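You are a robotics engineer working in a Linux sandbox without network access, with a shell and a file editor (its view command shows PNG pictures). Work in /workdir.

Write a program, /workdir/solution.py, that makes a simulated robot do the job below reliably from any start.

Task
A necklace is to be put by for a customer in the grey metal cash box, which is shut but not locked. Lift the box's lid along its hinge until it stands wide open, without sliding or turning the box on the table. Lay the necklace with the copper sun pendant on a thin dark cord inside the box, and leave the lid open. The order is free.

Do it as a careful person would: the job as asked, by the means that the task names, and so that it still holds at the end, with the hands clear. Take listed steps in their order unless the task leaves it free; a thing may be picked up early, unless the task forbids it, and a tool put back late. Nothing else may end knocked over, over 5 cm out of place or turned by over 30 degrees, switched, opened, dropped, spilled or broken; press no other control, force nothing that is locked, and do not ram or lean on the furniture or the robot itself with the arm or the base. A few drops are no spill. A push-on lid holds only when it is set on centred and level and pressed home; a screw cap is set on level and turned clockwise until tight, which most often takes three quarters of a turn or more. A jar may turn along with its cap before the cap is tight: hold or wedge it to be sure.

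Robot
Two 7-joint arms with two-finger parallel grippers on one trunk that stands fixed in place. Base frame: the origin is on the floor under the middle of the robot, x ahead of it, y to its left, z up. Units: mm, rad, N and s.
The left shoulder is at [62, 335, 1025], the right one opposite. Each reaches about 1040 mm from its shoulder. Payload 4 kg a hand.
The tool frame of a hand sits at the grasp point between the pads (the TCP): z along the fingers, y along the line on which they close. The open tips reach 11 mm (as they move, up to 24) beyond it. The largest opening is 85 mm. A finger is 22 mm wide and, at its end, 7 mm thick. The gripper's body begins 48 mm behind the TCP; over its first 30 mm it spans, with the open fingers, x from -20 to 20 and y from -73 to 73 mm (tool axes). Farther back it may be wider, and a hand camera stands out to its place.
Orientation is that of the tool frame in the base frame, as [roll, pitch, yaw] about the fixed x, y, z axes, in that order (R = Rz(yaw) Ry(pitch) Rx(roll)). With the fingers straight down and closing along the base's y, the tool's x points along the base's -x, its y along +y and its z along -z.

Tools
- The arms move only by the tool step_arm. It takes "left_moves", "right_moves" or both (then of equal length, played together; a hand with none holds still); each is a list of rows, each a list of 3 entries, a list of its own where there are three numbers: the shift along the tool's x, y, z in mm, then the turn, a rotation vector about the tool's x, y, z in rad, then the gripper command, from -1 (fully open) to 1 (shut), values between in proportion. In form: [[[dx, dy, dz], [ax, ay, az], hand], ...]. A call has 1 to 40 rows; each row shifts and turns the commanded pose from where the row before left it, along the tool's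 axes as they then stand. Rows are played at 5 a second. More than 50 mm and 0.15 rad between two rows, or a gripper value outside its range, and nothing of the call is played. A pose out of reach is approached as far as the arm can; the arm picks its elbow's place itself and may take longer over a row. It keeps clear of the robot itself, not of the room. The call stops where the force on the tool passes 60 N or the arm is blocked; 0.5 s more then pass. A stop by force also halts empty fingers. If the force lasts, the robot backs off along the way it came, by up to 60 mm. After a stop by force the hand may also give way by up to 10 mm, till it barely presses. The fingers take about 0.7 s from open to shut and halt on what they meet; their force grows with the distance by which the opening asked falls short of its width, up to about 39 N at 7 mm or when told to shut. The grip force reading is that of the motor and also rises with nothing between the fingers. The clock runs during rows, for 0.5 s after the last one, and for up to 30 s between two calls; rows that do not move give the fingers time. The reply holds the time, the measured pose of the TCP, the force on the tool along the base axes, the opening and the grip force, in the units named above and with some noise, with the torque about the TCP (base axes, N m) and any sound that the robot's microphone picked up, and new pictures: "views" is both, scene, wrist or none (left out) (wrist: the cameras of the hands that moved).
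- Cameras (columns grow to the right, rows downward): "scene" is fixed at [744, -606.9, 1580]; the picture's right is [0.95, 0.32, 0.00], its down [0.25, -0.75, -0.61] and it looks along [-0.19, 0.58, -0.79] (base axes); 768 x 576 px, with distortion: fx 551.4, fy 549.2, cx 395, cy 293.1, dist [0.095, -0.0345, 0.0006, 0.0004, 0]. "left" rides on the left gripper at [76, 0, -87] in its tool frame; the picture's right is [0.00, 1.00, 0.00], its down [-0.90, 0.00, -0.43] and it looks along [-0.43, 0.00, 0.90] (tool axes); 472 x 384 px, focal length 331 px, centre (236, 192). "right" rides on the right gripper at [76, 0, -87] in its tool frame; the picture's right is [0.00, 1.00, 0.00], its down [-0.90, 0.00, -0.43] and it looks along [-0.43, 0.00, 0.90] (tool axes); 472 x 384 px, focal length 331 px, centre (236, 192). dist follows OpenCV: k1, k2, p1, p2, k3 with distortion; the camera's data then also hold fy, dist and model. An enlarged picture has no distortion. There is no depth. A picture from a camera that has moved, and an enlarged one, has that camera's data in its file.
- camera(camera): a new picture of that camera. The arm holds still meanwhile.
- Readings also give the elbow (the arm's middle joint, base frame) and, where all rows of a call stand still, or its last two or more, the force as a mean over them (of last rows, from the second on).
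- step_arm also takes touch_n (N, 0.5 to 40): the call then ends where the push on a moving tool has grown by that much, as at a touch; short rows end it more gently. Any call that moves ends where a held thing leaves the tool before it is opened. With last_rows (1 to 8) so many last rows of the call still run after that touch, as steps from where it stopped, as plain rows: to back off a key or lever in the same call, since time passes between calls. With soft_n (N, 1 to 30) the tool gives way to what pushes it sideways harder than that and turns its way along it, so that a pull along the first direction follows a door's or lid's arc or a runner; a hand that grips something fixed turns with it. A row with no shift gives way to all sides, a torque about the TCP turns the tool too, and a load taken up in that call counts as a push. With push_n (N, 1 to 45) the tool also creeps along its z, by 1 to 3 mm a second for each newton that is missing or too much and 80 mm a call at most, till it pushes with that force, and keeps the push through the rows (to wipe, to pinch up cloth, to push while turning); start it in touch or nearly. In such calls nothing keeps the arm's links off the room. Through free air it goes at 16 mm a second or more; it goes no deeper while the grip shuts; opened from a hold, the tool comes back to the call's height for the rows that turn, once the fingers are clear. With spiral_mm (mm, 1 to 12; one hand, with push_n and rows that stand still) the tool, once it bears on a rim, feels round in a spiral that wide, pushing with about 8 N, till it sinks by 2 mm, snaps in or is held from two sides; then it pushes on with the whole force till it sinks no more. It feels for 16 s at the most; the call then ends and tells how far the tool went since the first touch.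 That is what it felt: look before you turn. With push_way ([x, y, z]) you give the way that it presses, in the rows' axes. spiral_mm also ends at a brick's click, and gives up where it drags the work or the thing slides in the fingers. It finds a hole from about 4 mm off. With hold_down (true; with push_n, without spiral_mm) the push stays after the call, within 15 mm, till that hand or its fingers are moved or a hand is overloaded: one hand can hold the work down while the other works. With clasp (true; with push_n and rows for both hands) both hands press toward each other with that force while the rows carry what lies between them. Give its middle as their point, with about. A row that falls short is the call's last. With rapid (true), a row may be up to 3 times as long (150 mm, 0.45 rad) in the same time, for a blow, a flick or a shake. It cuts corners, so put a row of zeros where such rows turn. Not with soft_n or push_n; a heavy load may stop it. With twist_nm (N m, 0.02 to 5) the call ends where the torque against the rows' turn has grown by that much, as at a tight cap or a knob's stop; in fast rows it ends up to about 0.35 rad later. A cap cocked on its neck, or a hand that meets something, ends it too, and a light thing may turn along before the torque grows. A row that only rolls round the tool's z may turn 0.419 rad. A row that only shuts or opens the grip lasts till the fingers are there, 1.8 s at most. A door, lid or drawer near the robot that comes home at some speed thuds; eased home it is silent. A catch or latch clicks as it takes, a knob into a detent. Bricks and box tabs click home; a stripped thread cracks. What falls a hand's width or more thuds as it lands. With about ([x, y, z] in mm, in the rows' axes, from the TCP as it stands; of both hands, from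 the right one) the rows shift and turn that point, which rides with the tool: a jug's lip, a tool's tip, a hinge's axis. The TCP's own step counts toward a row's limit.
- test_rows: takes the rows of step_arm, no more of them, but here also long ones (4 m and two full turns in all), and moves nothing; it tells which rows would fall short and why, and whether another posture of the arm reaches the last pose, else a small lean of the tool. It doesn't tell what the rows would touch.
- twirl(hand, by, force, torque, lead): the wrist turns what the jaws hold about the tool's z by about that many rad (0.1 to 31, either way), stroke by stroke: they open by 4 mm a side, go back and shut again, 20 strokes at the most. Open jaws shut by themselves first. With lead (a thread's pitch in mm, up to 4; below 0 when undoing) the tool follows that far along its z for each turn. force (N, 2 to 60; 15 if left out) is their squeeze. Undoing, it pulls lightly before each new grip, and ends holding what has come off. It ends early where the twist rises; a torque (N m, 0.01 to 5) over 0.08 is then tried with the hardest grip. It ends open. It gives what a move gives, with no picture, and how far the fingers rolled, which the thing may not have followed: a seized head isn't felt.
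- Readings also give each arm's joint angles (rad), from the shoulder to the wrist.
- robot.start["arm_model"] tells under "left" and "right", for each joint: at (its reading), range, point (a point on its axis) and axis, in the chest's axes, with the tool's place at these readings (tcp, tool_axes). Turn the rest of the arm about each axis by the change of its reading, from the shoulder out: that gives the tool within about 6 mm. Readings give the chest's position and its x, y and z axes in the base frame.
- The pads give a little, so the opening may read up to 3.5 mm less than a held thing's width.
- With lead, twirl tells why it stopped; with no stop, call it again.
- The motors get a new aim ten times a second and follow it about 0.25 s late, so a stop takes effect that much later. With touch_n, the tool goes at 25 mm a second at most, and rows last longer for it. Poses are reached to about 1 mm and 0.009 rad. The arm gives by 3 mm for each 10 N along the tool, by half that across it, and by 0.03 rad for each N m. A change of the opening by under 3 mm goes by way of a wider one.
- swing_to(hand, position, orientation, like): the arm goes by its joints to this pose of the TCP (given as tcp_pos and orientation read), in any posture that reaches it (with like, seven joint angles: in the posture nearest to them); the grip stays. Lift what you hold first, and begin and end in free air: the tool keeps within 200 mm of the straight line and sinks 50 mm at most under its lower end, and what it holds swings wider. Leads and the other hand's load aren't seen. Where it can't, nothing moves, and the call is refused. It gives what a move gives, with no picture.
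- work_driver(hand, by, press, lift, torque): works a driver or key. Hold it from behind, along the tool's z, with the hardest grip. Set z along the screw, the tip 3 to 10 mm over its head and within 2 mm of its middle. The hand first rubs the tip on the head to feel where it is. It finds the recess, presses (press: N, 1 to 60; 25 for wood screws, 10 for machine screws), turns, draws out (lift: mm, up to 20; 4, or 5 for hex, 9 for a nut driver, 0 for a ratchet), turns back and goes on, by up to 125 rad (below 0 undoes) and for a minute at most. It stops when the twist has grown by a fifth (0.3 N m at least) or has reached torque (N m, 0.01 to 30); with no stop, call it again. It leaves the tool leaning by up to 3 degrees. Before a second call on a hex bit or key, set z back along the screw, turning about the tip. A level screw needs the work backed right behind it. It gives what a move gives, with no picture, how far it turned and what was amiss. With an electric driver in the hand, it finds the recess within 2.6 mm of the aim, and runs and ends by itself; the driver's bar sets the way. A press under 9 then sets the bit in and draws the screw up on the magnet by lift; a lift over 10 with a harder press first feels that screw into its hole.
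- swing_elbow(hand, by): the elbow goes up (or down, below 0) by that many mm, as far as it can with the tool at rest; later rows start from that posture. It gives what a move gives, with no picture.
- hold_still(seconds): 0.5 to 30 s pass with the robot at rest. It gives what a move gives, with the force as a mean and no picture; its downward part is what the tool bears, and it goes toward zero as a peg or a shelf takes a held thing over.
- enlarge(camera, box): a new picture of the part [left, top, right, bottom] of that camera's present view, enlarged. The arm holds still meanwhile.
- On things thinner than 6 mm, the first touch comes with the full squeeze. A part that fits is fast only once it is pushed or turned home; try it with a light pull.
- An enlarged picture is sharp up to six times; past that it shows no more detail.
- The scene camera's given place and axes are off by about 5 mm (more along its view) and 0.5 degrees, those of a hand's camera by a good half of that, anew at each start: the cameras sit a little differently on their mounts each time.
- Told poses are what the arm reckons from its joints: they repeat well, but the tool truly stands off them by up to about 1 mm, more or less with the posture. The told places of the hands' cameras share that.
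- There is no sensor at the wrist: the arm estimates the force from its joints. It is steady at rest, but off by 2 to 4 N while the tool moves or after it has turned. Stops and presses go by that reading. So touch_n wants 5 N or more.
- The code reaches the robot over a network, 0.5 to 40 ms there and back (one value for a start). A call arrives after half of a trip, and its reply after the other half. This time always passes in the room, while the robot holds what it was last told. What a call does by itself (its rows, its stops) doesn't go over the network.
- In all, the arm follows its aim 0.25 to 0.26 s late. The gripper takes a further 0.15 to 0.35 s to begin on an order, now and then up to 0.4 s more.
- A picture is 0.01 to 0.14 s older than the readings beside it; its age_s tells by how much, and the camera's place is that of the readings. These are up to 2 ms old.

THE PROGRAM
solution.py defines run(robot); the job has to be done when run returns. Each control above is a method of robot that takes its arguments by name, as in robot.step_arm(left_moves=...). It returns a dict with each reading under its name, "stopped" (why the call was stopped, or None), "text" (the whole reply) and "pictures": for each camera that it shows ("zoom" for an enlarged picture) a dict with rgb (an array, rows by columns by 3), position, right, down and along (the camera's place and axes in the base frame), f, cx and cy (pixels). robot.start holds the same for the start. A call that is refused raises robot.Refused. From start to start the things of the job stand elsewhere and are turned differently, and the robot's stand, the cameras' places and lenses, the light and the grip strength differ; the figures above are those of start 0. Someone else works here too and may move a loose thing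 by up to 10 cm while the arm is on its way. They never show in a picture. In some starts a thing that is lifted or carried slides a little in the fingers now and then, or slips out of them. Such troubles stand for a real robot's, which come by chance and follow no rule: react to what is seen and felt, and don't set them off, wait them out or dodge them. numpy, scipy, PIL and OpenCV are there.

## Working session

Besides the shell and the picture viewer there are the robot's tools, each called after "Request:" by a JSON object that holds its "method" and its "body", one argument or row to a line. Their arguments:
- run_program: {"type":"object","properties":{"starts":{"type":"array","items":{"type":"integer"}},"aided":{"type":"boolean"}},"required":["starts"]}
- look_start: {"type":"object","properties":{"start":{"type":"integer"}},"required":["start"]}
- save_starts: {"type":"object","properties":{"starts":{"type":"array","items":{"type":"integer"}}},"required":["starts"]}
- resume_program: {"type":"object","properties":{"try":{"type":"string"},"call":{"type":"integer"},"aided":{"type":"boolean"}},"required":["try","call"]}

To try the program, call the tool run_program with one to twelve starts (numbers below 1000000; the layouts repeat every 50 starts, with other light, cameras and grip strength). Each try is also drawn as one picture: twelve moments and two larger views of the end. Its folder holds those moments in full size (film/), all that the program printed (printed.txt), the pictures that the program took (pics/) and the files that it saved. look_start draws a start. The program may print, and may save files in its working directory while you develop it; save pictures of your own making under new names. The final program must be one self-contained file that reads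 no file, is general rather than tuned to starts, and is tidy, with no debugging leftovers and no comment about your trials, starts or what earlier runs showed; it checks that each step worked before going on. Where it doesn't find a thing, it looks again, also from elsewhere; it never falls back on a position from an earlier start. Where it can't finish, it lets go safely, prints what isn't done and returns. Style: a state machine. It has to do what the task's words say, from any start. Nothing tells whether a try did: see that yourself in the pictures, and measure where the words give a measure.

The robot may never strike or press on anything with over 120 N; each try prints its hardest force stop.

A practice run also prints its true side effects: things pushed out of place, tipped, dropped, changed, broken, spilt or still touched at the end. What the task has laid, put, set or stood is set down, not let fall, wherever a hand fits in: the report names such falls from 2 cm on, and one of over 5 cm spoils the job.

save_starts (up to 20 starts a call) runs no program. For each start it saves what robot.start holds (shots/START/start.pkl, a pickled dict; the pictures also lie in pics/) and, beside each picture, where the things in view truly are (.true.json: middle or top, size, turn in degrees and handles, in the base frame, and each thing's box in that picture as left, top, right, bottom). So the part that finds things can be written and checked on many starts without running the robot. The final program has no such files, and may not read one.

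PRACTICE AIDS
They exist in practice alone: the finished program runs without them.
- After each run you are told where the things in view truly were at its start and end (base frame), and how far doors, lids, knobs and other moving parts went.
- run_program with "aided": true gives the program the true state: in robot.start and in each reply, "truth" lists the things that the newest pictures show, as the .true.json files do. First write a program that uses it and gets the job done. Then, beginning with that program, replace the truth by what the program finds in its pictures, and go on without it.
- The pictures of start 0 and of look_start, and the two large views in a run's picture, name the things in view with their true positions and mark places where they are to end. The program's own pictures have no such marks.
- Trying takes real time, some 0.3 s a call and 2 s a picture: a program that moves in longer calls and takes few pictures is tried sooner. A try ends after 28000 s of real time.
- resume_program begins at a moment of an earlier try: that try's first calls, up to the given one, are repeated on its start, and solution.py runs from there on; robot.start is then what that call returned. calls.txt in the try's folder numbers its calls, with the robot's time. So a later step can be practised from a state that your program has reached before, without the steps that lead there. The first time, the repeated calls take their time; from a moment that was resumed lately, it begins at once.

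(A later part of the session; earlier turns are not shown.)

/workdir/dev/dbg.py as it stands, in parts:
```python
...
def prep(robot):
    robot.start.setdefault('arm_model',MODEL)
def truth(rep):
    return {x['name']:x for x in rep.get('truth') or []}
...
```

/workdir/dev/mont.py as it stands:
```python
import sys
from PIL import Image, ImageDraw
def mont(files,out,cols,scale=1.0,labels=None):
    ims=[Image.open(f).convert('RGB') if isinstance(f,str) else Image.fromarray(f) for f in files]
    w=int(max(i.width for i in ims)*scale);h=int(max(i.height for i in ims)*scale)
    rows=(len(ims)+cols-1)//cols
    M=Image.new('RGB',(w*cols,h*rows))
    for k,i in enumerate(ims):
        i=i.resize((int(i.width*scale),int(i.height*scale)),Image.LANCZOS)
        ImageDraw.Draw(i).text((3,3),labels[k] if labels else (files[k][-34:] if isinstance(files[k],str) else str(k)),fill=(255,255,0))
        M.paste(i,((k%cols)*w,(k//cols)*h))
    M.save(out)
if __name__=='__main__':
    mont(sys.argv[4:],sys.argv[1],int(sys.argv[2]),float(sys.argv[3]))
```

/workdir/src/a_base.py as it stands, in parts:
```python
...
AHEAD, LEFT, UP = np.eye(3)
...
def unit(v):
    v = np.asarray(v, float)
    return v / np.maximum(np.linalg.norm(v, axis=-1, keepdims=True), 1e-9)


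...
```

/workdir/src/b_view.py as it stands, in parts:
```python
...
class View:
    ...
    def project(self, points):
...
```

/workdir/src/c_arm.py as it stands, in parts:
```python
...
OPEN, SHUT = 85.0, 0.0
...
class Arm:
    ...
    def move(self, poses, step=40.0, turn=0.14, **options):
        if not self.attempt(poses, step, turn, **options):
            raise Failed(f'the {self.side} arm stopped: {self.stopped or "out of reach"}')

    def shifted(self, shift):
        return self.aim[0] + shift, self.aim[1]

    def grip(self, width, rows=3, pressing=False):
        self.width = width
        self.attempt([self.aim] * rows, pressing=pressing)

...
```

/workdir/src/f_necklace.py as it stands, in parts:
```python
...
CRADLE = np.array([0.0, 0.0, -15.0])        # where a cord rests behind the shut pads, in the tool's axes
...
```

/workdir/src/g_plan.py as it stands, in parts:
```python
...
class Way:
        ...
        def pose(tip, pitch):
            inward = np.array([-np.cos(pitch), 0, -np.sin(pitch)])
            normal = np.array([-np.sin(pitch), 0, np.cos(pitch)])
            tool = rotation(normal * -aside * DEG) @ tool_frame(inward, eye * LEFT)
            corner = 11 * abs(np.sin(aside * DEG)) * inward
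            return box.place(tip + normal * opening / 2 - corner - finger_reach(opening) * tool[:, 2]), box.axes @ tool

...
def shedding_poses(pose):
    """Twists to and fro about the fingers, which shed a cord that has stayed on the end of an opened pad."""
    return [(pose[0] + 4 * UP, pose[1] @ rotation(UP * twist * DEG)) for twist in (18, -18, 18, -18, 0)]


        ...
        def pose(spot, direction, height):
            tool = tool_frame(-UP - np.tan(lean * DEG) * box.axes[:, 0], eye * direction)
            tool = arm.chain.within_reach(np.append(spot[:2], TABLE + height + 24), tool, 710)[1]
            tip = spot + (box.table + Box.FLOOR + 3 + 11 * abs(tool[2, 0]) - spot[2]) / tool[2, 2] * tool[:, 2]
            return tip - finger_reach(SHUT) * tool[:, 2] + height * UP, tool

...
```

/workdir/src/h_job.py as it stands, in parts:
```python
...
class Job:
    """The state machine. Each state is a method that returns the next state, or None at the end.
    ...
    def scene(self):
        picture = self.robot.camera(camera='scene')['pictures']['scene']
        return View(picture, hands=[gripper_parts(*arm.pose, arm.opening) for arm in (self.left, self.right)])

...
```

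```bash
cd /workdir; cat src/g_plan.py; cat src/h_job.py
```

```text
# ---------------------------------------------------------------- planning

PAD_CORNER = np.array([-11.0, 0.0, 24.0])
PINCH_AT = 70.0                             # along the cord from the sun
CARRY_HEIGHT = 345.0                        # of the cradle; both ends of the necklace then clear the lid
ARM_SAG = 2.5                               # how far the arm gives under the lid's weight
AJAR = 7.5 * DEG                            # from here on a finger fits in under the lid


@dataclass
class Way:
    """One way to do a step: the poses, a rank (lower is better) and the posture to begin in."""
    name: str
    poses: list
    rank: float
    opening: float = OPEN
    posture: np.ndarray = None


def hand_balls(pose, opening):
    """Centres and radii of balls that cover a hand from behind its pads up to the wrist."""
    tip, half = finger_reach(opening), opening / 2
    balls = [(0, 0, -80, 38), (0, 0, -120, 42), (0, 0, -170, 46), (0, 0, -230, 46), (0, 0, -300, 54),
             (48, 0, -110, 22), (-50, 0, -120, 22)]
    for side in (-1, 1):
        balls += [(0, side * (half + 7), tip - 27, 10), (0, side * (half + 11), tip - 45, 15),
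                  (0, side * (half / 2 + 36), -42, 16), (0, side * 52, -62, 16), (76, side * 15, -102, 22)]
    balls = np.array(balls)
    return pose[0] + balls[:, :3] @ pose[1].T, balls[:, 3]


def room_at_box(box, pose, opening, angle):
    """The hand's least distance from the box and from the things that lie round it."""
    centres, radii = hand_balls(pose, opening)
    beside = np.abs(box.local(centres)[:, :2] - [76, 0]) > [75, 125]
    height = np.where(beside.any(1), centres[:, 2] - box.table - 35, np.inf)
    return (np.minimum(box.clearance(centres, angle), height) - radii).min()


def room_over_lid(box, arm, pose, opening):
    """The least distance of the hand and the forearm from the open box."""
    centres, radii = hand_balls(pose, opening)
    forearm = np.linspace(pose[0] - HAND_LENGTH * pose[1][:, 2], arm.chain.shoulder + 150 * UP, 16)[:8]
    return (box.clearance(np.vstack([centres, forearm]), Box.WIDE_OPEN) - np.append(radii, [50] * 8)).min()


def reachable(arm, ways, posture=None):
    """The ways that the arm can go, best first."""
    ways = list(ways)
    if not ways:
        return []
    keys = [[way.poses[round(k)] for k in np.linspace(0, len(way.poses) - 1, 10)] for way in ways]
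    rooms, postures = arm.chain.rate(keys, posture)
    for way, room, first in zip(ways, rooms, postures):
        way.rank, way.posture = way.rank + 10 * max(0, 0.35 - room), first
    return sorted((way for way, room in zip(ways, rooms) if room > 0.04), key=lambda way: way.rank)


def handle_ways(box, lid):
    """Ways to lift the lid by its handle. The hand lags behind the lid's turn till one pad bears the handle."""
    angles = np.linspace(lid, 96 * DEG, 25)
    for forward, aside, eye in itertools.product((0, 15, 30), range(-60, 61, 15), (-1, 1)):
        leant = rotation(AHEAD * aside * DEG) @ tool_frame(-UP, eye * LEFT)
        depth = 24 - 11 * (1 - abs(np.sin(aside * DEG))) / np.cos(aside * DEG)
        tools = [rotation(LEFT * min(forward * DEG + angle, 42 * DEG)) @ leant for angle in angles]
        poses = [(box.place(Box.BAR - depth * tool[:, 2], angle) + ARM_SAG * (angle > 0) * UP,
                  box.lid_axes(angle) @ tool) for tool, angle in zip(tools, angles)]
        if min(room_at_box(box, pose, 16, angle) for pose, angle in zip(poses[::6], angles[::6])) > 2:
            before = poses[0][0] - 50 * poses[0][1][:, 2] + 15 * UP, poses[0][1]
            after = poses[-1][0] - 45 * poses[-1][1][:, 2], poses[-1][1]
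            yield Way('handle', [before] + poses + [after], abs(aside) / 60 + abs(forward - 15) / 50, 26)


def lip_ways(box, lid):
    """Ways to raise the brass lip on one finger's pad, then go in under the lid and push it over.

    The finger keeps to one side of the key and of the lock's hook inside the lid.
    """
    opening = 60.0
    angles = np.concatenate([[0, 1.5, 3, 5, AJAR / DEG], np.linspace(10, 96, 24)])
    angles = angles[angles > lid / DEG - 14]
    lead = np.interp(angles, (0, 6, 12, 20, 35, 45), (0, 0, 6, 10, 14, 24))
    for start, aside, eye in itertools.product((30, 40), range(-45, 46, 15), (-1, 1)):
        pitches = np.interp(angles, (0, 15, 45, 96), (start, start, 45, 48)) * DEG
        beside_lock = (21 - abs(aside) / 8) * (-np.sign(aside) or eye)

        def pose(tip, pitch):
            inward = np.array([-np.cos(pitch), 0, -np.sin(pitch)])
            normal = np.array([-np.sin(pitch), 0, np.cos(pitch)])
            tool = rotation(normal * -aside * DEG) @ tool_frame(inward, eye * LEFT)
            corner = 11 * abs(np.sin(aside * DEG)) * inward
            return box.place(tip + normal * opening / 2 - corner - finger_reach(opening) * tool[:, 2]), box.axes @ tool

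        poses = []
        for angle, pitch, more in zip(angles * DEG, pitches, lead):
            slope = pitch - angle
            edge = np.array([157, beside_lock, 2.5] if slope > 22.6 * DEG else [151, beside_lock, 0])
            under = more + (6.3 / np.cos(pitches[0]) if slope > 22.6 * DEG else 0)
            fingertip = edge - under * np.array([np.cos(slope), 0, np.sin(slope)])
            poses.append(pose(rotation(-LEFT * angle) @ fingertip, pitch))
        if min(room_at_box(box, pose, opening, angle) for pose, angle in zip(poses[::4], angles[::4] * DEG)) > -4:
            before = [pose(np.array([r, beside_lock, n]), pitches[0]) for r, n in ((195, 35), (168, -6), (150.7, -6))]
            first, after = ((at - 50 * tool[:, 2] + 20 * box.axes[:, 0], tool) for at, tool in (poses[0], poses[-1]))
            poses = ([first] if lid else before) + poses + [after]
            yield Way('lip', poses, 1.2 + abs(aside) / 60 + (start - 30) / 40, opening)


def pinch_pose(point, along, lean):
    """The fingers lie low along the cord, so that the corners of their pads bite it at the point."""
    tool = tool_frame(np.sin(lean * DEG) * along - np.cos(lean * DEG) * UP, UP)
    return point - tool @ PAD_CORNER, tool


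def taking_ways(taker, box, pinch, point, along):
    """Ways to shut the fingers round the cord just beyond the other hand's pinch at the point.

    A squeezed cord rolls out between the pads, so the pads meet beyond it and it rests behind them.
    """
    opening = 36.0
    other, sizes = hand_balls(pinch, 14)
    other, sizes = np.vstack([other, pinch[0] + 12 * pinch[1][:, 2]]), np.append(sizes, 12)
    across = np.cross(UP, along)
    across *= np.sign(across @ (point - taker.chain.shoulder))
    sloping = along - UP * (point[2] - TABLE) / 155
    for gap, pitch, skew in itertools.product((41, 47), range(20, 61, 5), range(-10, 31, 5)):
        level = np.cos(pitch * DEG) * across - np.sin(pitch * DEG) * UP
        tool = tool_frame(np.cos(skew * DEG) * level + np.sin(skew * DEG) * along, sloping)
        slant = abs(sloping @ tool[:, 2]) / (sloping @ tool[:, 0])
        pose = point + gap * sloping - tool @ CRADLE + (4 + 11 * slant) * tool[:, 2], tool
        centres, radii = hand_balls(pose, opening)
        apart = (np.linalg.norm(centres[:, None] - other, axis=2) - radii[:, None] - sizes).min()
        if apart > 5 and (centres[:, 2] - radii - np.where(radii > 10, 26, 18)).min() > TABLE:
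            poses = [(pose[0] - back * tool[:, 2] + above * UP, tool) for back, above in ((140, 90), (60, 0), (0, 0))]
            room = min(room_over_lid(box, taker, pose, opening) for pose in poses)
            if room > 20:
                rank = (gap - 41) / 20 + abs(pitch - 35) / 50 + 2 * slant ** 2 + max(0, 60 - room) / 20
                yield Way('take', poses, rank, opening)


def picking_ways(giver, taker, box, necklace, crowded):
    """The best pair of ways for one hand to pinch the cord up and for the other to take it over.

    The pinching hand keeps away from the crowded side of the cord (1 for its left, -1 for its right).
    """
    point, along = necklace.at(PINCH_AT)
    point = np.append(point[:2], TABLE) - 1.5 * crowded * np.cross(UP, along)
    veered = rotation(UP * crowded * 12 * DEG) @ along
    pairs = []
    for rank, lean, height, back in ((0, 60, 88, 15), (0.6, 60, 96, 45), (1.4, 60, 104, 80),
                                     (2, 54, 88, 0), (3, 60, 110, 150)):
        if all(pinch.rank + take.rank > rank for pinch, take in pairs):
            raised = point + height * UP - back * along
            poses = [giver.chain.within_reach(*pinch_pose(point + 90 * UP - 70 * veered, veered, 45))]
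            poses += [pinch_pose(point + above * UP, veered, lean) for above in (35, 7, -6)]
            poses += [pinch_pose(spot, along, lean)
                      for spot in (point + 15 * UP, point + 50 * UP - back / 5 * along, raised)]
            pairs += zip(reachable(giver, [Way('pinch', poses, rank, 13)]),
                         reachable(taker, taking_ways(taker, box, poses[-1], raised, along)))
    if not pairs:
        raise Failed('the cord is out of reach')
    return min(pairs, key=lambda pair: pair[0].rank + pair[1].rank)


def hanging_axes(tool):
    """The axes that a cradled necklace keeps to: up, aside and toward its tail. It does not roll with the tool."""
    return tool_frame(tool[:, 0], UP)


def carrying_poses(arm, box):
    """Poses that bring the cradled necklace high over the box, its tail pointing away from the robot."""
    outward = unit((box.middle - arm.chain.shoulder) * [1, 1, 0])
    tool = tool_frame(0.3 * outward - UP, outward)
    goal = box.middle + CARRY_HEIGHT * UP - tool @ CRADLE
    straight = between(arm.aim, (goal, tool), 100, 0.5)
    return [arm.raised(pose, min(goal[2], pose[0][2] + 60 * k)) for k, pose in enumerate(straight, 1)]


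def shedding_poses(pose):
    """Twists to and fro about the fingers, which shed a cord that has stayed on the end of an opened pad."""
    return [(pose[0] + 4 * UP, pose[1] @ rotation(UP * twist * DEG)) for twist in (18, -18, 18, -18, 0)]


def laying_ways(arm, box, lid, sun):
    """Ways to lower the necklace along a diagonal of the box, which it just fits.

    The pendant goes in first, well clear of the wall, and is then brought up to it to make room for the tail.
    A last stroke back and forth lets a pendant that has caught on the wall down to the floor.
    The sun's place is given from the cradle, in the hanging axes.
    """
    for end, skew, lean, forward in itertools.product((-1, 1), (-21, -15, 15, 21), range(-8, 33, 8), (0, 8, 16)):
        along = box.axes @ [np.sin(skew * DEG), end * np.cos(skew * DEG), 0]
        corner = box.place([76 + forward - 115 * np.sin(skew * DEG), -end * 106, -Box.WALL])
        wanted = tool_frame(np.tan(lean * DEG) * along - UP, along)
        for _ in range(2):
            wanted = rotation(np.cross(along, unit(hanging_axes(wanted) @ sun * [1, 1, 0]))) @ wanted
            wanted = arm.chain.within_reach(corner + 100 * along + 80 * UP, wanted, 705)[1]
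        drop, down = -(hanging_axes(wanted) @ sun)[2], []
        for height, back in ((CARRY_HEIGHT, 20), (drop + 130, 20), (drop + 85, 20),
                             (drop + 38, 20), (drop + 28, 0), (0, 5), (0, 19), (0, 5)):
            height = max(height, 46)
            tool = arm.chain.within_reach(corner + 115 * along + (height - 15) * UP, wanted, 710)[1]
            cradle = corner + back * along - hanging_axes(tool) @ sun * [1, 1, 0] + height * UP
            down.append((cradle - tool @ CRADLE, tool))
        room = min(room_at_box(box, pose, 20, lid) for pose in down[1:] + shedding_poses(down[-1])[:2])
        if room > 1:
            turn = np.linalg.norm(rotation_vector(arm.aim[1].T @ down[0][1]))
            droop = np.arcsin(drop / np.linalg.norm(sun))
            aside = forward + 115 * np.sin(abs(skew) * DEG)
            rank = turn + 4 * abs(droop - 33 * DEG) - abs(skew) / 20 + max(0, aside - 42) / 10 + max(0, 9 - room) / 8
            round_about = [arm.chain.within_reach(*pose, 710) for pose in between(arm.aim, down[0], 100, 0.4)]
            yield Way('lay', round_about + down[1:], rank, 20)


def putting_aside_ways(arm, box, view):
    """Ways to lower the cradled necklace onto a bare strip of the table that the hand's view shows."""
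    below = np.append(arm.aim[0][:2], TABLE)
    plan, strips = Plan(view, below, 400), []
    runs, sides = np.mgrid[-125:170:6, -36:37:6][..., None]
    for x, y, bearing in itertools.product(range(-150, 151, 30), range(-280, 281, 20), range(-90, 46, 15)):
        spot, along = below + [x, y, 0], heading(bearing * DEG)
        bare = plan.at(plan.bare, spot + runs * along + sides * np.cross(UP, along)).mean()
        strips.append((abs(spot[1]) / 200 - 40 * bare, spot, along))
    for rank, spot, along in sorted(strips, key=lambda strip: strip[0])[:100]:
        tool = arm.chain.within_reach(spot + 30 * UP, tool_frame(-UP, along))[1]
        poses = [arm.chain.within_reach(spot + height * UP - tool @ CRADLE, tool) for height in (CARRY_HEIGHT, 150, 43)]
        if min(room_over_lid(box, arm, pose, 20) for pose in poses) > 15:
            yield Way('aside', poses, rank, 20)


def seating_ways(arm, box, necklace):
    """Ways to grip the cord of a necklace that rests on the rim, and to draw it in along a diagonal."""
    for length, lean, eye in itertools.product(range(85, 151, 15), (0, 12, 24), (-1, 1)):
        point, along = necklace.at(length)
        diagonal = box.axes @ (np.sign(along @ box.axes) * heading(65 * DEG))
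        goal = box.middle + (length - 112) * diagonal

        def pose(spot, direction, height):
            tool = tool_frame(-UP - np.tan(lean * DEG) * box.axes[:, 0], eye * direction)
            tool = arm.chain.within_reach(np.append(spot[:2], TABLE + height + 24), tool, 710)[1]
            tip = spot + (box.table + Box.FLOOR + 3 + 11 * abs(tool[2, 0]) - spot[2]) / tool[2, 2] * tool[:, 2]
            return tip - finger_reach(SHUT) * tool[:, 2] + height * UP, tool

        poses = [pose(point, along, height) for height in (200, 70, 0, 15)]
        poses += [pose(goal, diagonal, height) for height in (15, 0, 70, 200)]
        room = min(room_at_box(box, pose, 24, Box.WIDE_OPEN) for pose in poses)
        if room > 2:
            yield Way('seat', poses, abs(length - 100) / 30 + lean / 12 + max(0, 9 - room) / 4, 24)


# ---------------------------------------------------------------- the job

OVER_THE_LID = TABLE + 340.0
MOST_VISITS = 12
MOST_SETBACKS = 6
MOST_SEATINGS = 3


def squeezes_cord(arm):
    return 1.0 < arm.opening < 6.0


def first_of(ways, trouble):
    if not ways:
        raise Failed(trouble)
    return ways[0]


class Job:
    """The state machine. Each state is a method that returns the next state, or None at the end.

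    The right hand opens the box and lays the necklace; the left hand picks it up and passes it on.
    """

    def __init__(self, robot):
        self.robot = robot
        self.left, self.right = Arm(robot, 'left'), Arm(robot, 'right')
        self.box = self.box_view = self.necklace = self.way = None
        self.lid, self.crowded = 0.0, 0.0
        self.holding = self.carried = self.laid = False
        self.visits = Counter()

    def run(self):
        state = self.find_box
        while state and self.visits[state] < MOST_VISITS:
            self.visits[state] += 1
            try:
                state = state()
            except (Failed, self.robot.Refused) as trouble:
                print(f'{state.__name__}: {trouble}')
                state = self.recover
        if not self.lid_open():
            print('Not done: the lid was not seen standing wide open.')
        if not self.laid:
            print('Not done: the necklace was not seen lying in the box.')

    # helpers

    def lid_open(self):
        return self.lid > 92 * DEG

    def scene(self):
        picture = self.robot.camera(camera='scene')['pictures']['scene']
        return View(picture, hands=[gripper_parts(*arm.pose, arm.opening) for arm in (self.left, self.right)])

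    def look(self, arm):
        return arm.look([self.left if arm is self.right else self.right])

    @staticmethod
    def hover(arm, spot, offset):
        """Bring the open hand's camera to that offset from a spot of the table."""
        arm.width = OPEN
        arm.travel(arm.viewing_pose(np.append(spot[:2], TABLE), offset), OVER_THE_LID)

    @staticmethod
    def search_spots(arm):
        """Spots that cover the table within an arm's reach, beginning straight ahead of it."""
        inward = -np.sign(arm.chain.shoulder[1]) * LEFT
        return [arm.chain.shoulder + ahead * AHEAD + aside * inward
                for ahead, aside in ((660, 0), (620, 280), (620, -250), (850, 0))]

    def bears_lid(self, load):
        """Whether the lid stands ajar on the right finger, by its weight and by where its lip shows."""
        weight = load @ self.box.axes @ unit([1, 0, -1.7])
        return weight / 3 + lip_contrast(self.look(self.right), self.box, AJAR) / 0.12 > 1

    def spot_necklace(self, view, middle, reach):
        """The necklace in the left camera's present view, borne out by an enlarged picture; or None."""
        for guess in necklace_guesses(view, middle, reach)[:3]:
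            point = guess.at(PINCH_AT)[0]
            for necklace in necklace_guesses(self.left.enlarged(view, point, 100), point, 150)[:1]:
                if necklace.score > 2.12:
                    return necklace
        return None

    def release(self, opening):
        """Let the cradled necklace go where the right hand has lowered it."""
        self.holding, self.right.trail = False, []
        self.right.grip(opening)
        self.right.move(shedding_poses(self.right.aim))

    # states

    def find_box(self):
        """See where the box and its lid stand, and go on with whatever is still to do."""
        guess = self.box or box_guesses([self.look(self.right), self.scene()], Box.WALL + Box.LID - 1)[0]
        self.hover(self.left, self.search_spots(self.left)[0], 420 * UP)
        for spot in [guess.middle] + self.search_spots(self.right):
            for height in (460, 420) if self.box else (420, 450):
                self.hover(self.right, spot, height * UP)
                view = self.look(self.right)
                box, lid, share = see_box(view, self.box)
                if share > (0.6 if lid else 0.7) and np.linalg.norm((box.middle - spot)[:2]) < 60:
                    if self.box and box.offset(self.box) > 10:
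                        print(f'find_box: the box stands {box.offset(self.box):.0f} mm from where it was')
                    self.box, self.box_view, self.lid = box, view, lid
                    if not self.lid_open():
                        return self.approach_lid
                    return self.check_inside if self.carried else self.find_necklace
                if share < 0.45:
                    break
                spot = box.middle
        raise Failed('the cash box was not found')

    def approach_lid(self):
        """Bring the hand before the handle or the lip, and see from there that the box still stands in place."""
        arm = self.right
        ways = reachable(arm, [*handle_ways(self.box, self.lid), *lip_ways(self.box, self.lid)])
        tried = self.visits[self.approach_lid] - 1
        for way in (ways[tried:] + ways[:tried])[:5]:
            arm.width = way.opening
            arm.travel(way.poses[0], OVER_THE_LID if self.lid else TABLE + 250, way.posture)
            view = self.look(arm)
            box = fit_box([view, self.box_view], self.box, self.lid)
            if way.name == 'lip' and not self.lid:
                in_place = edge_share(view, box, self.lid) > 0.3 and brass_evidence(view, box) > 0.1
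            else:
                in_place = edge_share(view, box, self.lid) > 0.4
            if not in_place or box.offset(self.box) > 6:
                raise Failed('the box is not where it was')
            way.poses = box.carried(way.poses, self.box)
            if arm.can_follow(way.poses):
                self.box, self.way = box, way
                return self.lift_handle if way.name == 'handle' else self.lift_lip
        raise Failed('no way to lift the lid is in reach')

    def lift_handle(self):
        """The grip is light, and loose once a pad bears the handle, so that it cannot drag the box."""
        arm, poses = self.right, self.way.poses
        arm.move(poses[1:2], step=15, touch_n=10)
        if not self.lid:
            arm.grip(4.0, rows=4, pressing=True)
            if not 5.5 < arm.opening < 12:
                raise Failed('the handle is not between the fingers')
            arm.move(poses[2:11], step=12, pressing=True)
        arm.grip(15.0, pressing=True)
        arm.move(poses[2 if self.lid else 11:], step=12)
        arm.trail = []
        return self.find_box

    def lift_lip(self):
        """One finger bears the lid until it is past upright. A finger that misses the lip goes in a little deeper."""
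        arm = self.right
        for deeper in (0, 2, 4):
            poses = [(position - deeper * self.box.axes[:, 0], tool) for position, tool in self.way.poses]
            arm.move(poses[1:2] * 4, step=15, touch_n=10)
            unloaded = arm.force
            arm.move(poses[2:7] + poses[7:8] * 4, step=4, pressing=True)
            if self.lid or self.bears_lid(arm.force - unloaded):
                arm.move(poses[8:], step=12)
                arm.trail = []
                return self.find_box
            print('lift_lip: the lid has not come up with the finger')
            arm.move([arm.shifted(16 * self.box.axes[:, 0])], step=8)
            arm.trail = [(poses[0], arm.width)]
        raise Failed('the finger does not catch the lip')

    def find_necklace(self):
        """Look for the necklace from above, spot by spot."""
        for spot in self.search_spots(self.left):
            self.hover(self.left, spot, (420 - 25 * (self.visits[self.find_necklace] - 1)) * UP)
            view = self.look(self.left)
            self.necklace = self.spot_necklace(view, spot, 330)
            if self.necklace:
                caution = (1, 2, 1.5)[self.visits[self.pinch_cord] % 3]
                self.crowded = caution * crowding(view, *self.necklace.at(PINCH_AT))
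                return self.approach_cord
        raise Failed('the necklace was not found')

    def approach_cord(self):
        """Bring both hands near the cord, and see from there that it still lies in place."""
        pinch, take = picking_ways(self.left, self.right, self.box, self.necklace, self.crowded)
        self.left.travel(pinch.poses[0], TABLE + 200, pinch.posture)
        self.right.width = take.opening
        self.right.travel(take.poses[0], OVER_THE_LID, take.posture)
        point = self.necklace.at(PINCH_AT)[0]
        found = first_of(necklace_guesses(self.look(self.left), point, 200), 'the necklace is gone')
        if max(np.linalg.norm(found.sun - self.necklace.sun), np.linalg.norm(found.at(PINCH_AT)[0] - point)) > 15:
            raise Failed('the necklace is not where it was')
        self.necklace = found
        return self.pinch_cord

    def pinch_cord(self):
        """Feel for the table, shut the pads' corners on the cord and raise it."""
        pinch, self.way = picking_ways(self.left, self.right, self.box, self.necklace, self.crowded)
        arm, poses = self.left, pinch.poses
        arm.width = pinch.opening
        arm.move(poses[1:2], step=25)
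        arm.move(poses[2:3], step=10)
        for _ in range(3):
            arm.attempt(poses[3:4], step=3, touch_n=5)
            if (arm.pose[0] + arm.pose[1] @ PAD_CORNER)[2] < TABLE + 1.5:
                break
            arm.grip(9.0)
        arm.attempt([arm.shifted(-2.5 * UP)], pressing=True)
        arm.grip(SHUT, pressing=True)
        for part in (poses[4:5], poses[5:]):
            arm.move(part, step=8, turn=0.1)
            if not squeezes_cord(arm):
                raise Failed('the cord is not between the fingers')
        return self.take_over

    def take_over(self):
        """The left hand lets go only once the right camera shows the cord behind the right pads."""
        giver, taker = self.left, self.right
        taker.move(self.way.poses[1:], step=22)
        taker.grip(SHUT, rows=4)
        for _ in range(2):
            if squeezes_cord(taker):
                taker.grip(10.0)
                taker.move([taker.shifted(6 * taker.aim[1][:, 2])])
                taker.grip(SHUT)
        if not cord_in_hand(self.look(taker), taker.pose):
            raise Failed('the right hand has not got the cord')
        giver.grip(20.0)
        self.holding, giver.trail, taker.trail = True, [], []
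        back = -giver.aim[1][:, 2]
        giver.move([giver.shifted(40 * UP + 30 * back), giver.shifted(120 * UP + 60 * back + 180 * LEFT)])
        giver.trail = []
        toward_sun = taker.shifted(-50 * taker.aim[1][:, 0])
        taker.move([taker.raised(toward_sun, TABLE + height) for height in (130, 210)], step=15)
        taker.trail = []
        return self.carry

    def carry(self):
        """Bring the necklace over the box, and see that the box stands open below it."""
        self.carried = True
        self.right.move(carrying_poses(self.right, self.box), step=30, turn=0.1)
        self.right.trail = []
        box, lid, share = see_box(self.look(self.right), self.box)
        if share < 0.5 or not lid:
            raise Failed('the open box is not under the hand')
        self.lid = lid
        if box.offset(self.box) > 8:
            self.box = box
            return self.carry
        return self.see_it_hang

    def see_it_hang(self):
        """The left camera finds how the pendant hangs, from three sides."""
        arm, watcher = self.right, self.left
        hold, tail = arm.pose[0] + arm.pose[1] @ CRADLE, unit(arm.pose[1][:, 0] * [1, 1, 0])
        target, views = hold - 90 * tail - 60 * UP, []
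        toward = unit((watcher.chain.shoulder - target) * [1, 1, 0])
        watcher.width, shift = OPEN, (-10, 0, 12)[self.visits[self.see_it_hang] % 3]
        for bearing, height in ((-50, 110), (-30, 170), (-8, 110)):
            offset = 240 * rotation(UP * (bearing + shift) * DEG) @ toward + height * UP
            watcher.travel(watcher.viewing_pose(target, offset), OVER_THE_LID)
            views.append(watcher.enlarged(watcher.look(), target, 110))
        sun = hanging_sun(views, hold, tail)
        if sun is None:
            raise Failed('the necklace does not hang from the hand')
        self.hover(watcher, self.search_spots(watcher)[0], 420 * UP)
        lid = Box.WIDE_OPEN if self.lid_open() else self.lid
        ways = laying_ways(arm, self.box, lid, (sun - hold) @ hanging_axes(arm.pose[1]))
        self.way = first_of(reachable(arm, ways, arm.posture), 'no way into the box is in reach')
        return self.lay_down

    def lay_down(self):
        """Lower the necklace to the box's floor, let go and draw the hand out."""
        arm, above, inside = self.right, self.way.poses[:-6], self.way.poses[-6:]
        arm.move(above, step=20, turn=0.1)
        arm.move(inside, step=8)
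        self.release(self.way.opening)
        arm.move([arm.shifted(60 * UP), above[-1], above[-2]], step=25)
        arm.trail = []
        return self.find_box

    def check_inside(self):
        """Look into the box from two sides."""
        views = []
        for side in (-1, 1):
            self.hover(self.right, self.box.middle, 380 * UP + side * 55 * self.box.axes[:, 0])
            views.append(self.look(self.right))
        self.necklace, self.laid = necklace_in_box(views, self.box)
        if not self.necklace:
            print('check_inside: the necklace is not in the box')
            return self.find_necklace
        return None if self.laid or self.visits[self.seat_necklace] >= MOST_SEATINGS else self.seat_necklace

    def seat_necklace(self):
        """Draw in a necklace that does not lie wholly on the floor."""
        arm = self.right
        ways = seating_ways(arm, self.box, self.necklace)
        way = first_of(reachable(arm, ways), 'the cord in the box is out of reach')
        arm.width = way.opening
        arm.travel(way.poses[0], OVER_THE_LID, way.posture)
        arm.move(way.poses[1:2], step=25)
        arm.move(way.poses[2:3], step=8)
        arm.grip(SHUT)
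        arm.move(way.poses[3:6], step=6, turn=0.06)
        arm.grip(way.opening)
        arm.move(way.poses[6:], step=25)
        arm.trail = []
        return self.find_box

    def recover(self):
        """Undo what the hands had begun, then try again or give up."""
        self.right.retrace()
        self.left.retrace()
        worn_out = self.visits[self.recover] > MOST_SETBACKS
        if self.holding:
            return self.carry if self.visits[self.carry] % 3 and not worn_out else self.put_aside
        return None if worn_out else self.find_box

    def put_aside(self):
        """Set a necklace that cannot be laid in the box down on the table."""
        arm = self.right
        ways = putting_aside_ways(arm, self.box, self.look(arm))
        way = first_of(reachable(arm, ways, arm.posture), 'there is no room to put the necklace down')
        arm.move(way.poses[:2], step=20, turn=0.1)
        arm.move(way.poses[2:], step=8)
        self.release(way.opening)
        arm.move(way.poses[1::-1], step=25)
        arm.trail = []
        return self.recover


def run(robot):
    Job(robot).run()
```

View /workdir/runs/081_start640048/film.png

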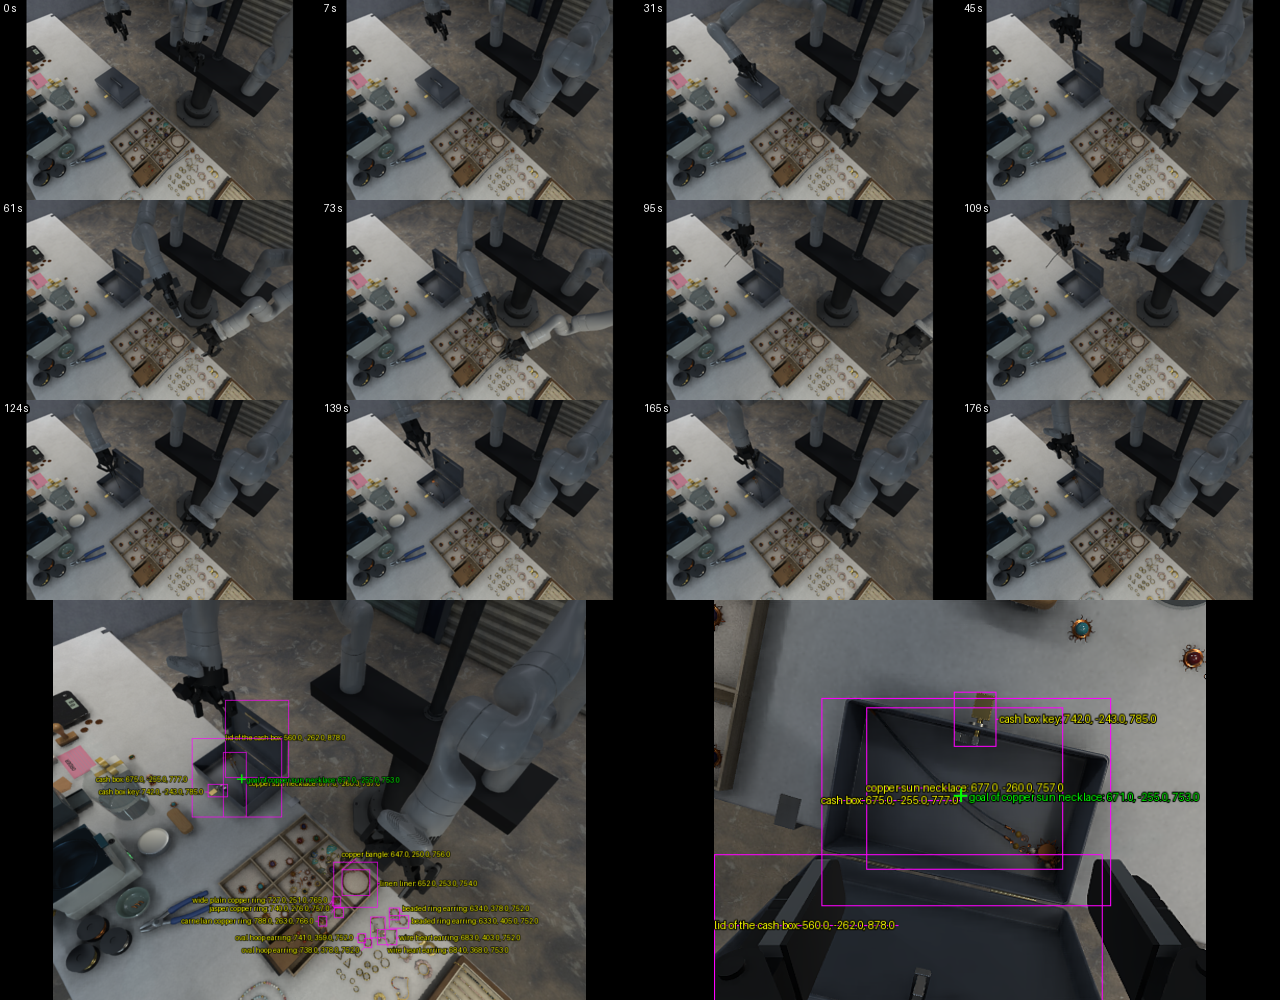

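```bash
cd /workdir; ls runs/081_start640048/pics | grep png; cat dev/x11.py; cat dev/dbg.py; cat dev/build.sh; cat dev/g.py
```

```text
000_left.png
000_right.png
000_scene.png
001_left.png
002_right.png
003_right.png
004_scene.png
014_right.png
019_right.png
034_right.png
036_left.png
037_zoom.png
046_left.png
059_right.png
066_right.png
072_left.png
073_zoom.png
076_left.png
077_zoom.png
079_left.png
080_zoom.png
099_right.png
101_right.png
103_right.png
122_right.png
125_right.png
127_right.png
def run(robot):
    prep(robot); job=Job(robot); arm=job.right; arm.width=SHUT
    along=unit(arm.pose[1][:,0]*[1,1,0]); home=arm.aim; v=job.scene()
    def show(tag):
        half=v.size/5/2; m=np.clip(v.project(home[0]-50*along),half,v.size-half)
        robot.enlarge(camera='scene',box=np.concatenate([m-half,m+half]).round().astype(int).tolist())
        t=truth(robot.camera(camera='right')).get('copper sun necklace',{})
        print(tag,t.get('centre'),t.get('size'),t.get('yaw'))
    show('held')
    arm.move([arm.shifted(14*along)],step=4); show('back')
    arm.move([home],step=4); show('forth')
    job.release(20.); show('free')


# ---- dev only
np.set_printoptions(suppress=True,precision=1,linewidth=170)
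MODEL={'left': {'at': [0.3276, 0.37874, -0.35849, 1.18351, 0.12985, 1.60047, 2.48099], 'range': [[-3.05433, 3.05433], [-2.19911, 2.19911], [-3.05433, 3.05433], [0.03491, 2.53073], [-3.05433, 3.05433], [-2.04204, 2.04204], [-3.05433, 3.05433]], 'point': [[60.0, 330.0, -128.4], [61.7, 335.1, 0.0], [137.4, 316.1, 195.5], [207.2, 286.1, 391.8], [368.1, 153.6, 398.9], [451.7, 88.7, 402.1], [451.7, 88.4, 234.6]], 'axis': [[0.0, 0.0, -1.0], [0.3217, 0.9468, 0.0], [0.3502, -0.119, 0.9291], [0.6099, 0.7818, -0.1297], [0.7905, -0.6117, 0.0303], [0.6119, 0.7909, -0.0003], [0.0003, -0.0005, -1.0]], 'tcp': [451.7, 88.4, 92.6], 'tool_axes': [[-1.0, -0.0021, -0.0003], [-0.0021, 1.0, -0.0006], [0.0003, -0.0005, -1.0]]}, 'right': {'at': [0.49794, 0.40771, 0.93427, 1.52175, -0.33074, 1.37864, -2.68135], 'range': [[-3.05433, 3.05433], [-2.19911, 2.19911], [-3.05433, 3.05433], [0.03491, 2.53073], [-3.05433, 3.05433], [-2.04204, 2.04204], [-3.05433, 3.05433]], 'point': [[60.0, -330.0, -128.4], [62.6, -334.7, 0.0], [138.9, -300.5, 193.1], [214.5, -255.0, 384.2], [400.2, -340.3, 342.5], [493.4, -386.4, 322.3], [493.6, -386.3, 154.9]], 'axis': [[0.0, 0.0, 1.0], [-0.4777, 0.8785, 0.0], [-0.3484, -0.1894, -0.918], [0.3646, 0.8749, -0.3189], [-0.8796, 0.436, 0.1905], [0.4441, 0.896, -0.0002], [-0.0003, 0.0003, 1.0]], 'tcp': [493.6, -386.3, 12.8], 'tool_axes': [[-1.0, -0.0001, -0.0003], [-0.0001, 1.0, -0.0003], [0.0003, -0.0003, -1.0]]}}
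def prep(robot):
    robot.start.setdefault('arm_model',MODEL)
def truth(rep):
    return {x['name']:x for x in rep.get('truth') or []}
def say(tag,*arms):
    print(tag,*[f'| {a.side[0]} p{a.pose[0]} e{a.pose[0]-a.aim[0]} w{a.opening} gf{a.squeeze} q{a.posture} {(a.stopped or "")[24:60]}' for a in arms])
def side(job,point,factor=3):
    v=job.scene() if not hasattr(job,'_sv') else job._sv; job._sv=v
    half=v.size/factor/2; m=np.clip(v.project(point),half,v.size-half)
    job.robot.enlarge(camera='scene',box=np.concatenate([m-half,m+half]).round().astype(int).tolist())
def profile(job,name):
    L,R=job.left,job.right
    c=R.pose[0]+R.pose[1]@CRADLE; a=unit(R.pose[1][:,0]*[1,1,0]); v=job.look(L)
    S,H=np.meshgrid(np.arange(-160,160,.8),np.arange(40,-160,-.8))
    im=np.ascontiguousarray(sample(v.rgb,v.project(c+S[...,None]*a+H[...,None]*UP)).astype(np.uint8))
    for s in range(-160,160,20):
        for h in range(-160,40,20): cv2.circle(im,(int((s+160)/.8),int((40-h)/.8)),2 if s%100==0 and h%100==0 else 0,(0,255,255),-1)
    cv2.imwrite(f'o{name}.png',im[...,::-1])
def note(*a):
    print('  ',*[x if isinstance(x,str) else np.round(np.asarray(x,float),2 if np.abs(x).max()<10 else 1).tolist() for x in a if np.size(x)])
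cd /workdir; cat src/*.py dev/dbg.py "$@" > solution.py; python3 -m py_compile solution.py
# g.py run cols scale gamma cam:slice ...
import sys,glob; sys.path.insert(0,'/workdir/dev')
from mont import mont
from PIL import Image; import numpy as np
run,cols,scale,g=sys.argv[1:5]; fs=[]
for d in ([sorted(glob.glob('/workdir/runs/*'))[-1]] if run=='last' else [d for r in run.split(',') for d in sorted(glob.glob(f'/workdir/runs/{r}'))]):
  for a in sys.argv[5:]:
    cam,sl=a.split('=');f=sorted(glob.glob(f'{d}/pics/*{cam}.png')); fs+=eval('f['+sl+']')
mont([(255*(np.array(Image.open(f).convert('RGB').resize((472,384)))/255)**float(g)).astype('uint8') for f in fs],'/tmp/m.png',int(cols),float(scale),[f.split('/')[-3]+' '+f.split('/')[-1][:-4] for f in fs])
```

```bash
cd /workdir; python3 dev/g.py '081_start640048' 3 1.0 0.6 zoom=-3: right=-6:-3
```

```text
(no output)
```

View /tmp/m.png

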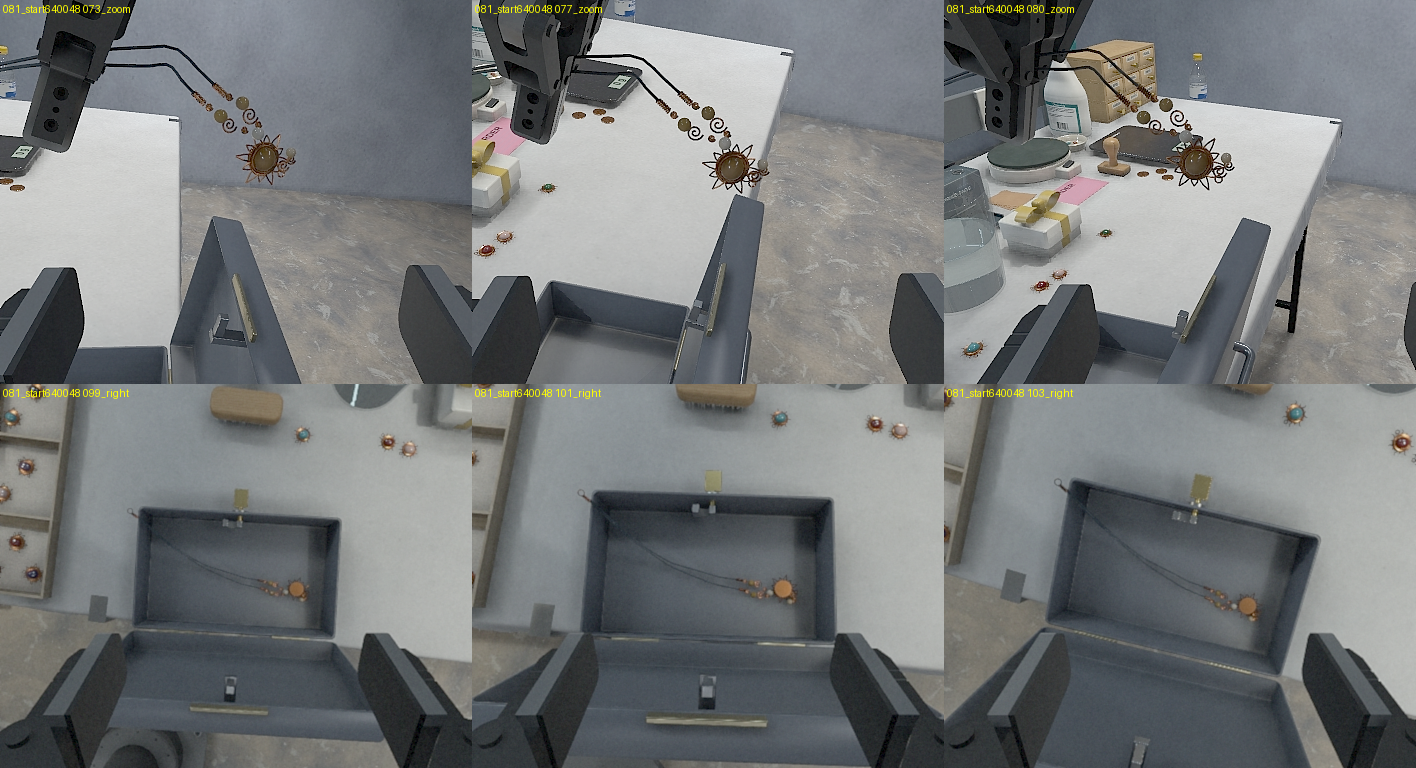

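```bash
cd /workdir; cat > dev/x12.py <<'E'
def run(robot):
    t=truth(robot.camera(camera='scene'))
    for k,v in t.items():
        if 'sun' in k: print(k,v)
    robot.hold_still(seconds=2)
E
sh dev/build.sh dev/x12.py
```

```text
(no output)
```

Request:
{"method": "resume_program", "body": {
  "try": "081_start640048",
  "call": 84,
  "aided": true
}}

```text
start 640048: the program ran to its end; ended at 148 s after 2 calls; force stops 0; side effects: sun cord was dropped, not set down; copper sun necklace was let fall 6 cm into its place; picture: runs/082_start640048/film.png
truly, at the start (base frame, mm): lid of the cash box middle [675.0, -254.0, 828.0], turned to -0.0 degrees (shut 0.0, open 100.0); copper sun necklace middle [741.0, 334.0, 753.0], turned -90.0 degrees; cash box middle [679.0, -254.0, 777.0], turned 94.0 degrees; cash box key middle [745.0, -242.0, 785.0], turned to 90.0 degrees (shut 0.0, open 90.0); turquoise shell pendant middle [630.0, 132.0, 757.0], turned -90.0 degrees; malachite sun pendant middle [635.0, 78.0, 758.0], turned -90.0 degrees; dolphin charm middle [636.0, 153.0, 756.0], turned -90.0 degrees; green stone pendant middle [631.0, 185.0, 759.0], turned -90.0 degrees; lapis sun pendant middle [635.0, 23.0, 758.0], turned -90.0 degrees; shell charm middle [652.0, 148.0, 756.0], turned -90.0 degrees; linen liner middle [652.0, 48.0, 754.0], turned -90.0 degrees; linen liner middle [652.0, 150.0, 753.0], turned -90.0 degrees; seahorse charm middle [659.0, 158.0, 758.0], turned -90.0 degrees; copper sun charm middle [666.0, 136.0, 758.0], turned -90.0 degrees; fish bead middle [676.0, 112.0, 757.0], turned -90.0 degrees; garnet sun pendant middle [675.0, 50.0, 758.0], turned -90.0 degrees
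truly, at the end (base frame, mm): lid of the cash box middle [560.0, -262.0, 878.0], turned to 100.0 degrees (shut 0.0, open 100.0); copper sun necklace middle [681.0, -240.0, 781.0], turned -8.0 degrees; open cash box top [671.0, -255.0, 753.0], turned 94.0 degrees; cash box middle [675.0, -255.0, 777.0], turned 94.0 degrees; cash box key middle [742.0, -243.0, 785.0], turned to 90.0 degrees (shut 0.0, open 90.0); wire heart earring middle [684.0, 368.0, 753.0], turned -90.0 degrees; wide plain copper ring middle [727.0, 251.0, 765.0], turned -90.0 degrees; jasper copper ring middle [740.0, 276.0, 757.0], turned -90.0 degrees; oval hoop earring middle [741.0, 359.0, 752.0], turned -90.0 degrees; oval hoop earring middle [738.0, 378.0, 752.0], turned -90.0 degrees; wire heart earring middle [683.0, 403.0, 752.0], turned -90.0 degrees; beaded ring earring middle [634.0, 378.0, 752.0], turned -90.0 degrees; copper bangle middle [647.0, 250.0, 756.0], turned -90.0 degrees; carnelian copper ring middle [788.0, 263.0, 766.0], turned -91.0 degrees; linen liner middle [652.0, 253.0, 754.0], turned -90.0 degrees; beaded ring earring middle [633.0, 405.0, 752.0], turned -90.0 degrees
truly, parts that move: lid of the cash box turns from 0 (shut) to 100 (open) degrees: -0 at the start, -0 to 100 on the way, 100 at the end; cash box key turns from 0 (shut) to 90 (open) degrees: 90 at the start, 90 to 90 on the way, 90 at the end
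copper sun necklace {'name': 'copper sun necklace', 'centre': [681.0, -240.0, 781.0], 'size': [42.0, 253.0, 7.0], 'yaw': -8.0, 'tilt': 0, 'foot_top_z': [752.0, 811.0]}
```

```bash
cd /workdir; cat > dev/x13.py <<'E'
def run(robot):
    prep(robot); job=Job(robot); arm=job.right; arm.width=SHUT
    along=unit(arm.pose[1][:,0]*[1,1,0]); home=arm.aim; v=job.scene()
    def show(tag):
        half=v.size/4/2; m=np.clip(v.project(np.array([675,-255,790.])),half,v.size-half)
        robot.enlarge(camera='scene',box=np.concatenate([m-half,m+half]).round().astype(int).tolist())
        t=truth(robot.camera(camera='right')).get('copper sun necklace',{})
        print(tag,t.get('centre'),t.get('foot_top_z'),t.get('yaw'), arm.pose[0]+arm.pose[1]@CRADLE, arm.opening)
    show('held')
    arm.grip(20.); show('open')
    arm.move(shedding_poses(arm.aim)); show('shed')
    arm.move([arm.shifted(30*UP)],step=25); show('up30')
    arm.move([arm.shifted(30*UP)],step=25); show('up60')
    arm.move([arm.shifted(30*UP)],step=25); show('up90')
E
sh dev/build.sh dev/x13.py
```

```text
(no output)
```

Request:
{"method": "resume_program", "body": {
  "try": "081_start640048",
  "call": 72,
  "aided": true
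}}

```text
start 640048: the program ran to its end; ended at 139 s after 20 calls; force stops 0; side effects: sun cord was dropped, not set down; copper sun necklace was let fall 7 cm into its place; picture: runs/083_start640048/film.png
truly, at the start (base frame, mm): lid of the cash box middle [675.0, -254.0, 828.0], turned to -0.0 degrees (shut 0.0, open 100.0); copper sun necklace middle [741.0, 334.0, 753.0], turned -90.0 degrees; cash box middle [679.0, -254.0, 777.0], turned 94.0 degrees; cash box key middle [745.0, -242.0, 785.0], turned to 90.0 degrees (shut 0.0, open 90.0); turquoise shell pendant middle [630.0, 132.0, 757.0], turned -90.0 degrees; malachite sun pendant middle [635.0, 78.0, 758.0], turned -90.0 degrees; dolphin charm middle [636.0, 153.0, 756.0], turned -90.0 degrees; green stone pendant middle [631.0, 185.0, 759.0], turned -90.0 degrees; lapis sun pendant middle [635.0, 23.0, 758.0], turned -90.0 degrees; shell charm middle [652.0, 148.0, 756.0], turned -90.0 degrees; linen liner middle [652.0, 48.0, 754.0], turned -90.0 degrees; linen liner middle [652.0, 150.0, 753.0], turned -90.0 degrees; seahorse charm middle [659.0, 158.0, 758.0], turned -90.0 degrees; copper sun charm middle [666.0, 136.0, 758.0], turned -90.0 degrees; fish bead middle [676.0, 112.0, 757.0], turned -90.0 degrees; garnet sun pendant middle [675.0, 50.0, 758.0], turned -90.0 degrees
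truly, at the end (base frame, mm): lid of the cash box middle [560.0, -262.0, 878.0], turned to 100.0 degrees (shut 0.0, open 100.0); copper sun necklace middle [700.0, -245.0, 779.0], turned 2.0 degrees; open cash box top [671.0, -255.0, 753.0], turned 94.0 degrees; cash box middle [675.0, -255.0, 777.0], turned 94.0 degrees; cash box key middle [742.0, -243.0, 785.0], turned to 90.0 degrees (shut 0.0, open 90.0); turquoise wrapped pendant middle [872.0, -322.0, 754.0], turned -90.0 degrees; jewellery brush middle [890.0, -240.0, 767.0], turned -90.0 degrees; garnet wrapped pendant middle [876.0, -441.0, 754.0], turned -90.0 degrees; wire heart earring middle [684.0, 368.0, 753.0], turned -90.0 degrees; wide plain copper ring middle [727.0, 251.0, 765.0], turned -90.0 degrees; rose quartz wrapped pendant middle [870.0, -470.0, 754.0], turned -90.0 degrees; jasper copper ring middle [740.0, 276.0, 757.0], turned -90.0 degrees; oval hoop earring middle [741.0, 359.0, 752.0], turned -90.0 degrees; oval hoop earring middle [738.0, 378.0, 752.0], turned -90.0 degrees; wire heart earring middle [683.0, 403.0, 752.0], turned -90.0 degrees; beaded ring earring middle [634.0, 378.0, 752.0], turned -90.0 degrees
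truly, parts that move: lid of the cash box turns from 0 (shut) to 100 (open) degrees: -0 at the start, -0 to 100 on the way, 100 at the end; cash box key turns from 0 (shut) to 90 (open) degrees: 90 at the start, 90 to 90 on the way, 90 at the end
held [649.0, -272.0, 777.0] [751.0, 803.0] -17.0 [ 670.  -271.3  794.9] 0.0
open [658.0, -277.0, 777.0] [752.0, 802.0] -23.0 [ 669.4 -273.4  793.9] 20.0
shed [662.0, -274.0, 779.0] [752.0, 807.0] -22.0 [ 670.  -273.9  798.2] 20.0
up30 [667.0, -268.0, 794.0] [750.0, 837.0] -23.0 [ 669.6 -274.4  828. ] 20.0
up60 [672.0, -261.0, 816.0] [749.0, 882.0] -21.0 [ 669.5 -273.8  858.1] 20.0
up90 [700.0, -244.0, 780.0] [752.0, 807.0] 2.0 [ 669.5 -273.9  888.4] 20.0
```

```bash
cd /workdir; python3 dev/g.py '083_start640048' 3 1.0 0.6 zoom=: right=-6:
```

```text
(no output)
```

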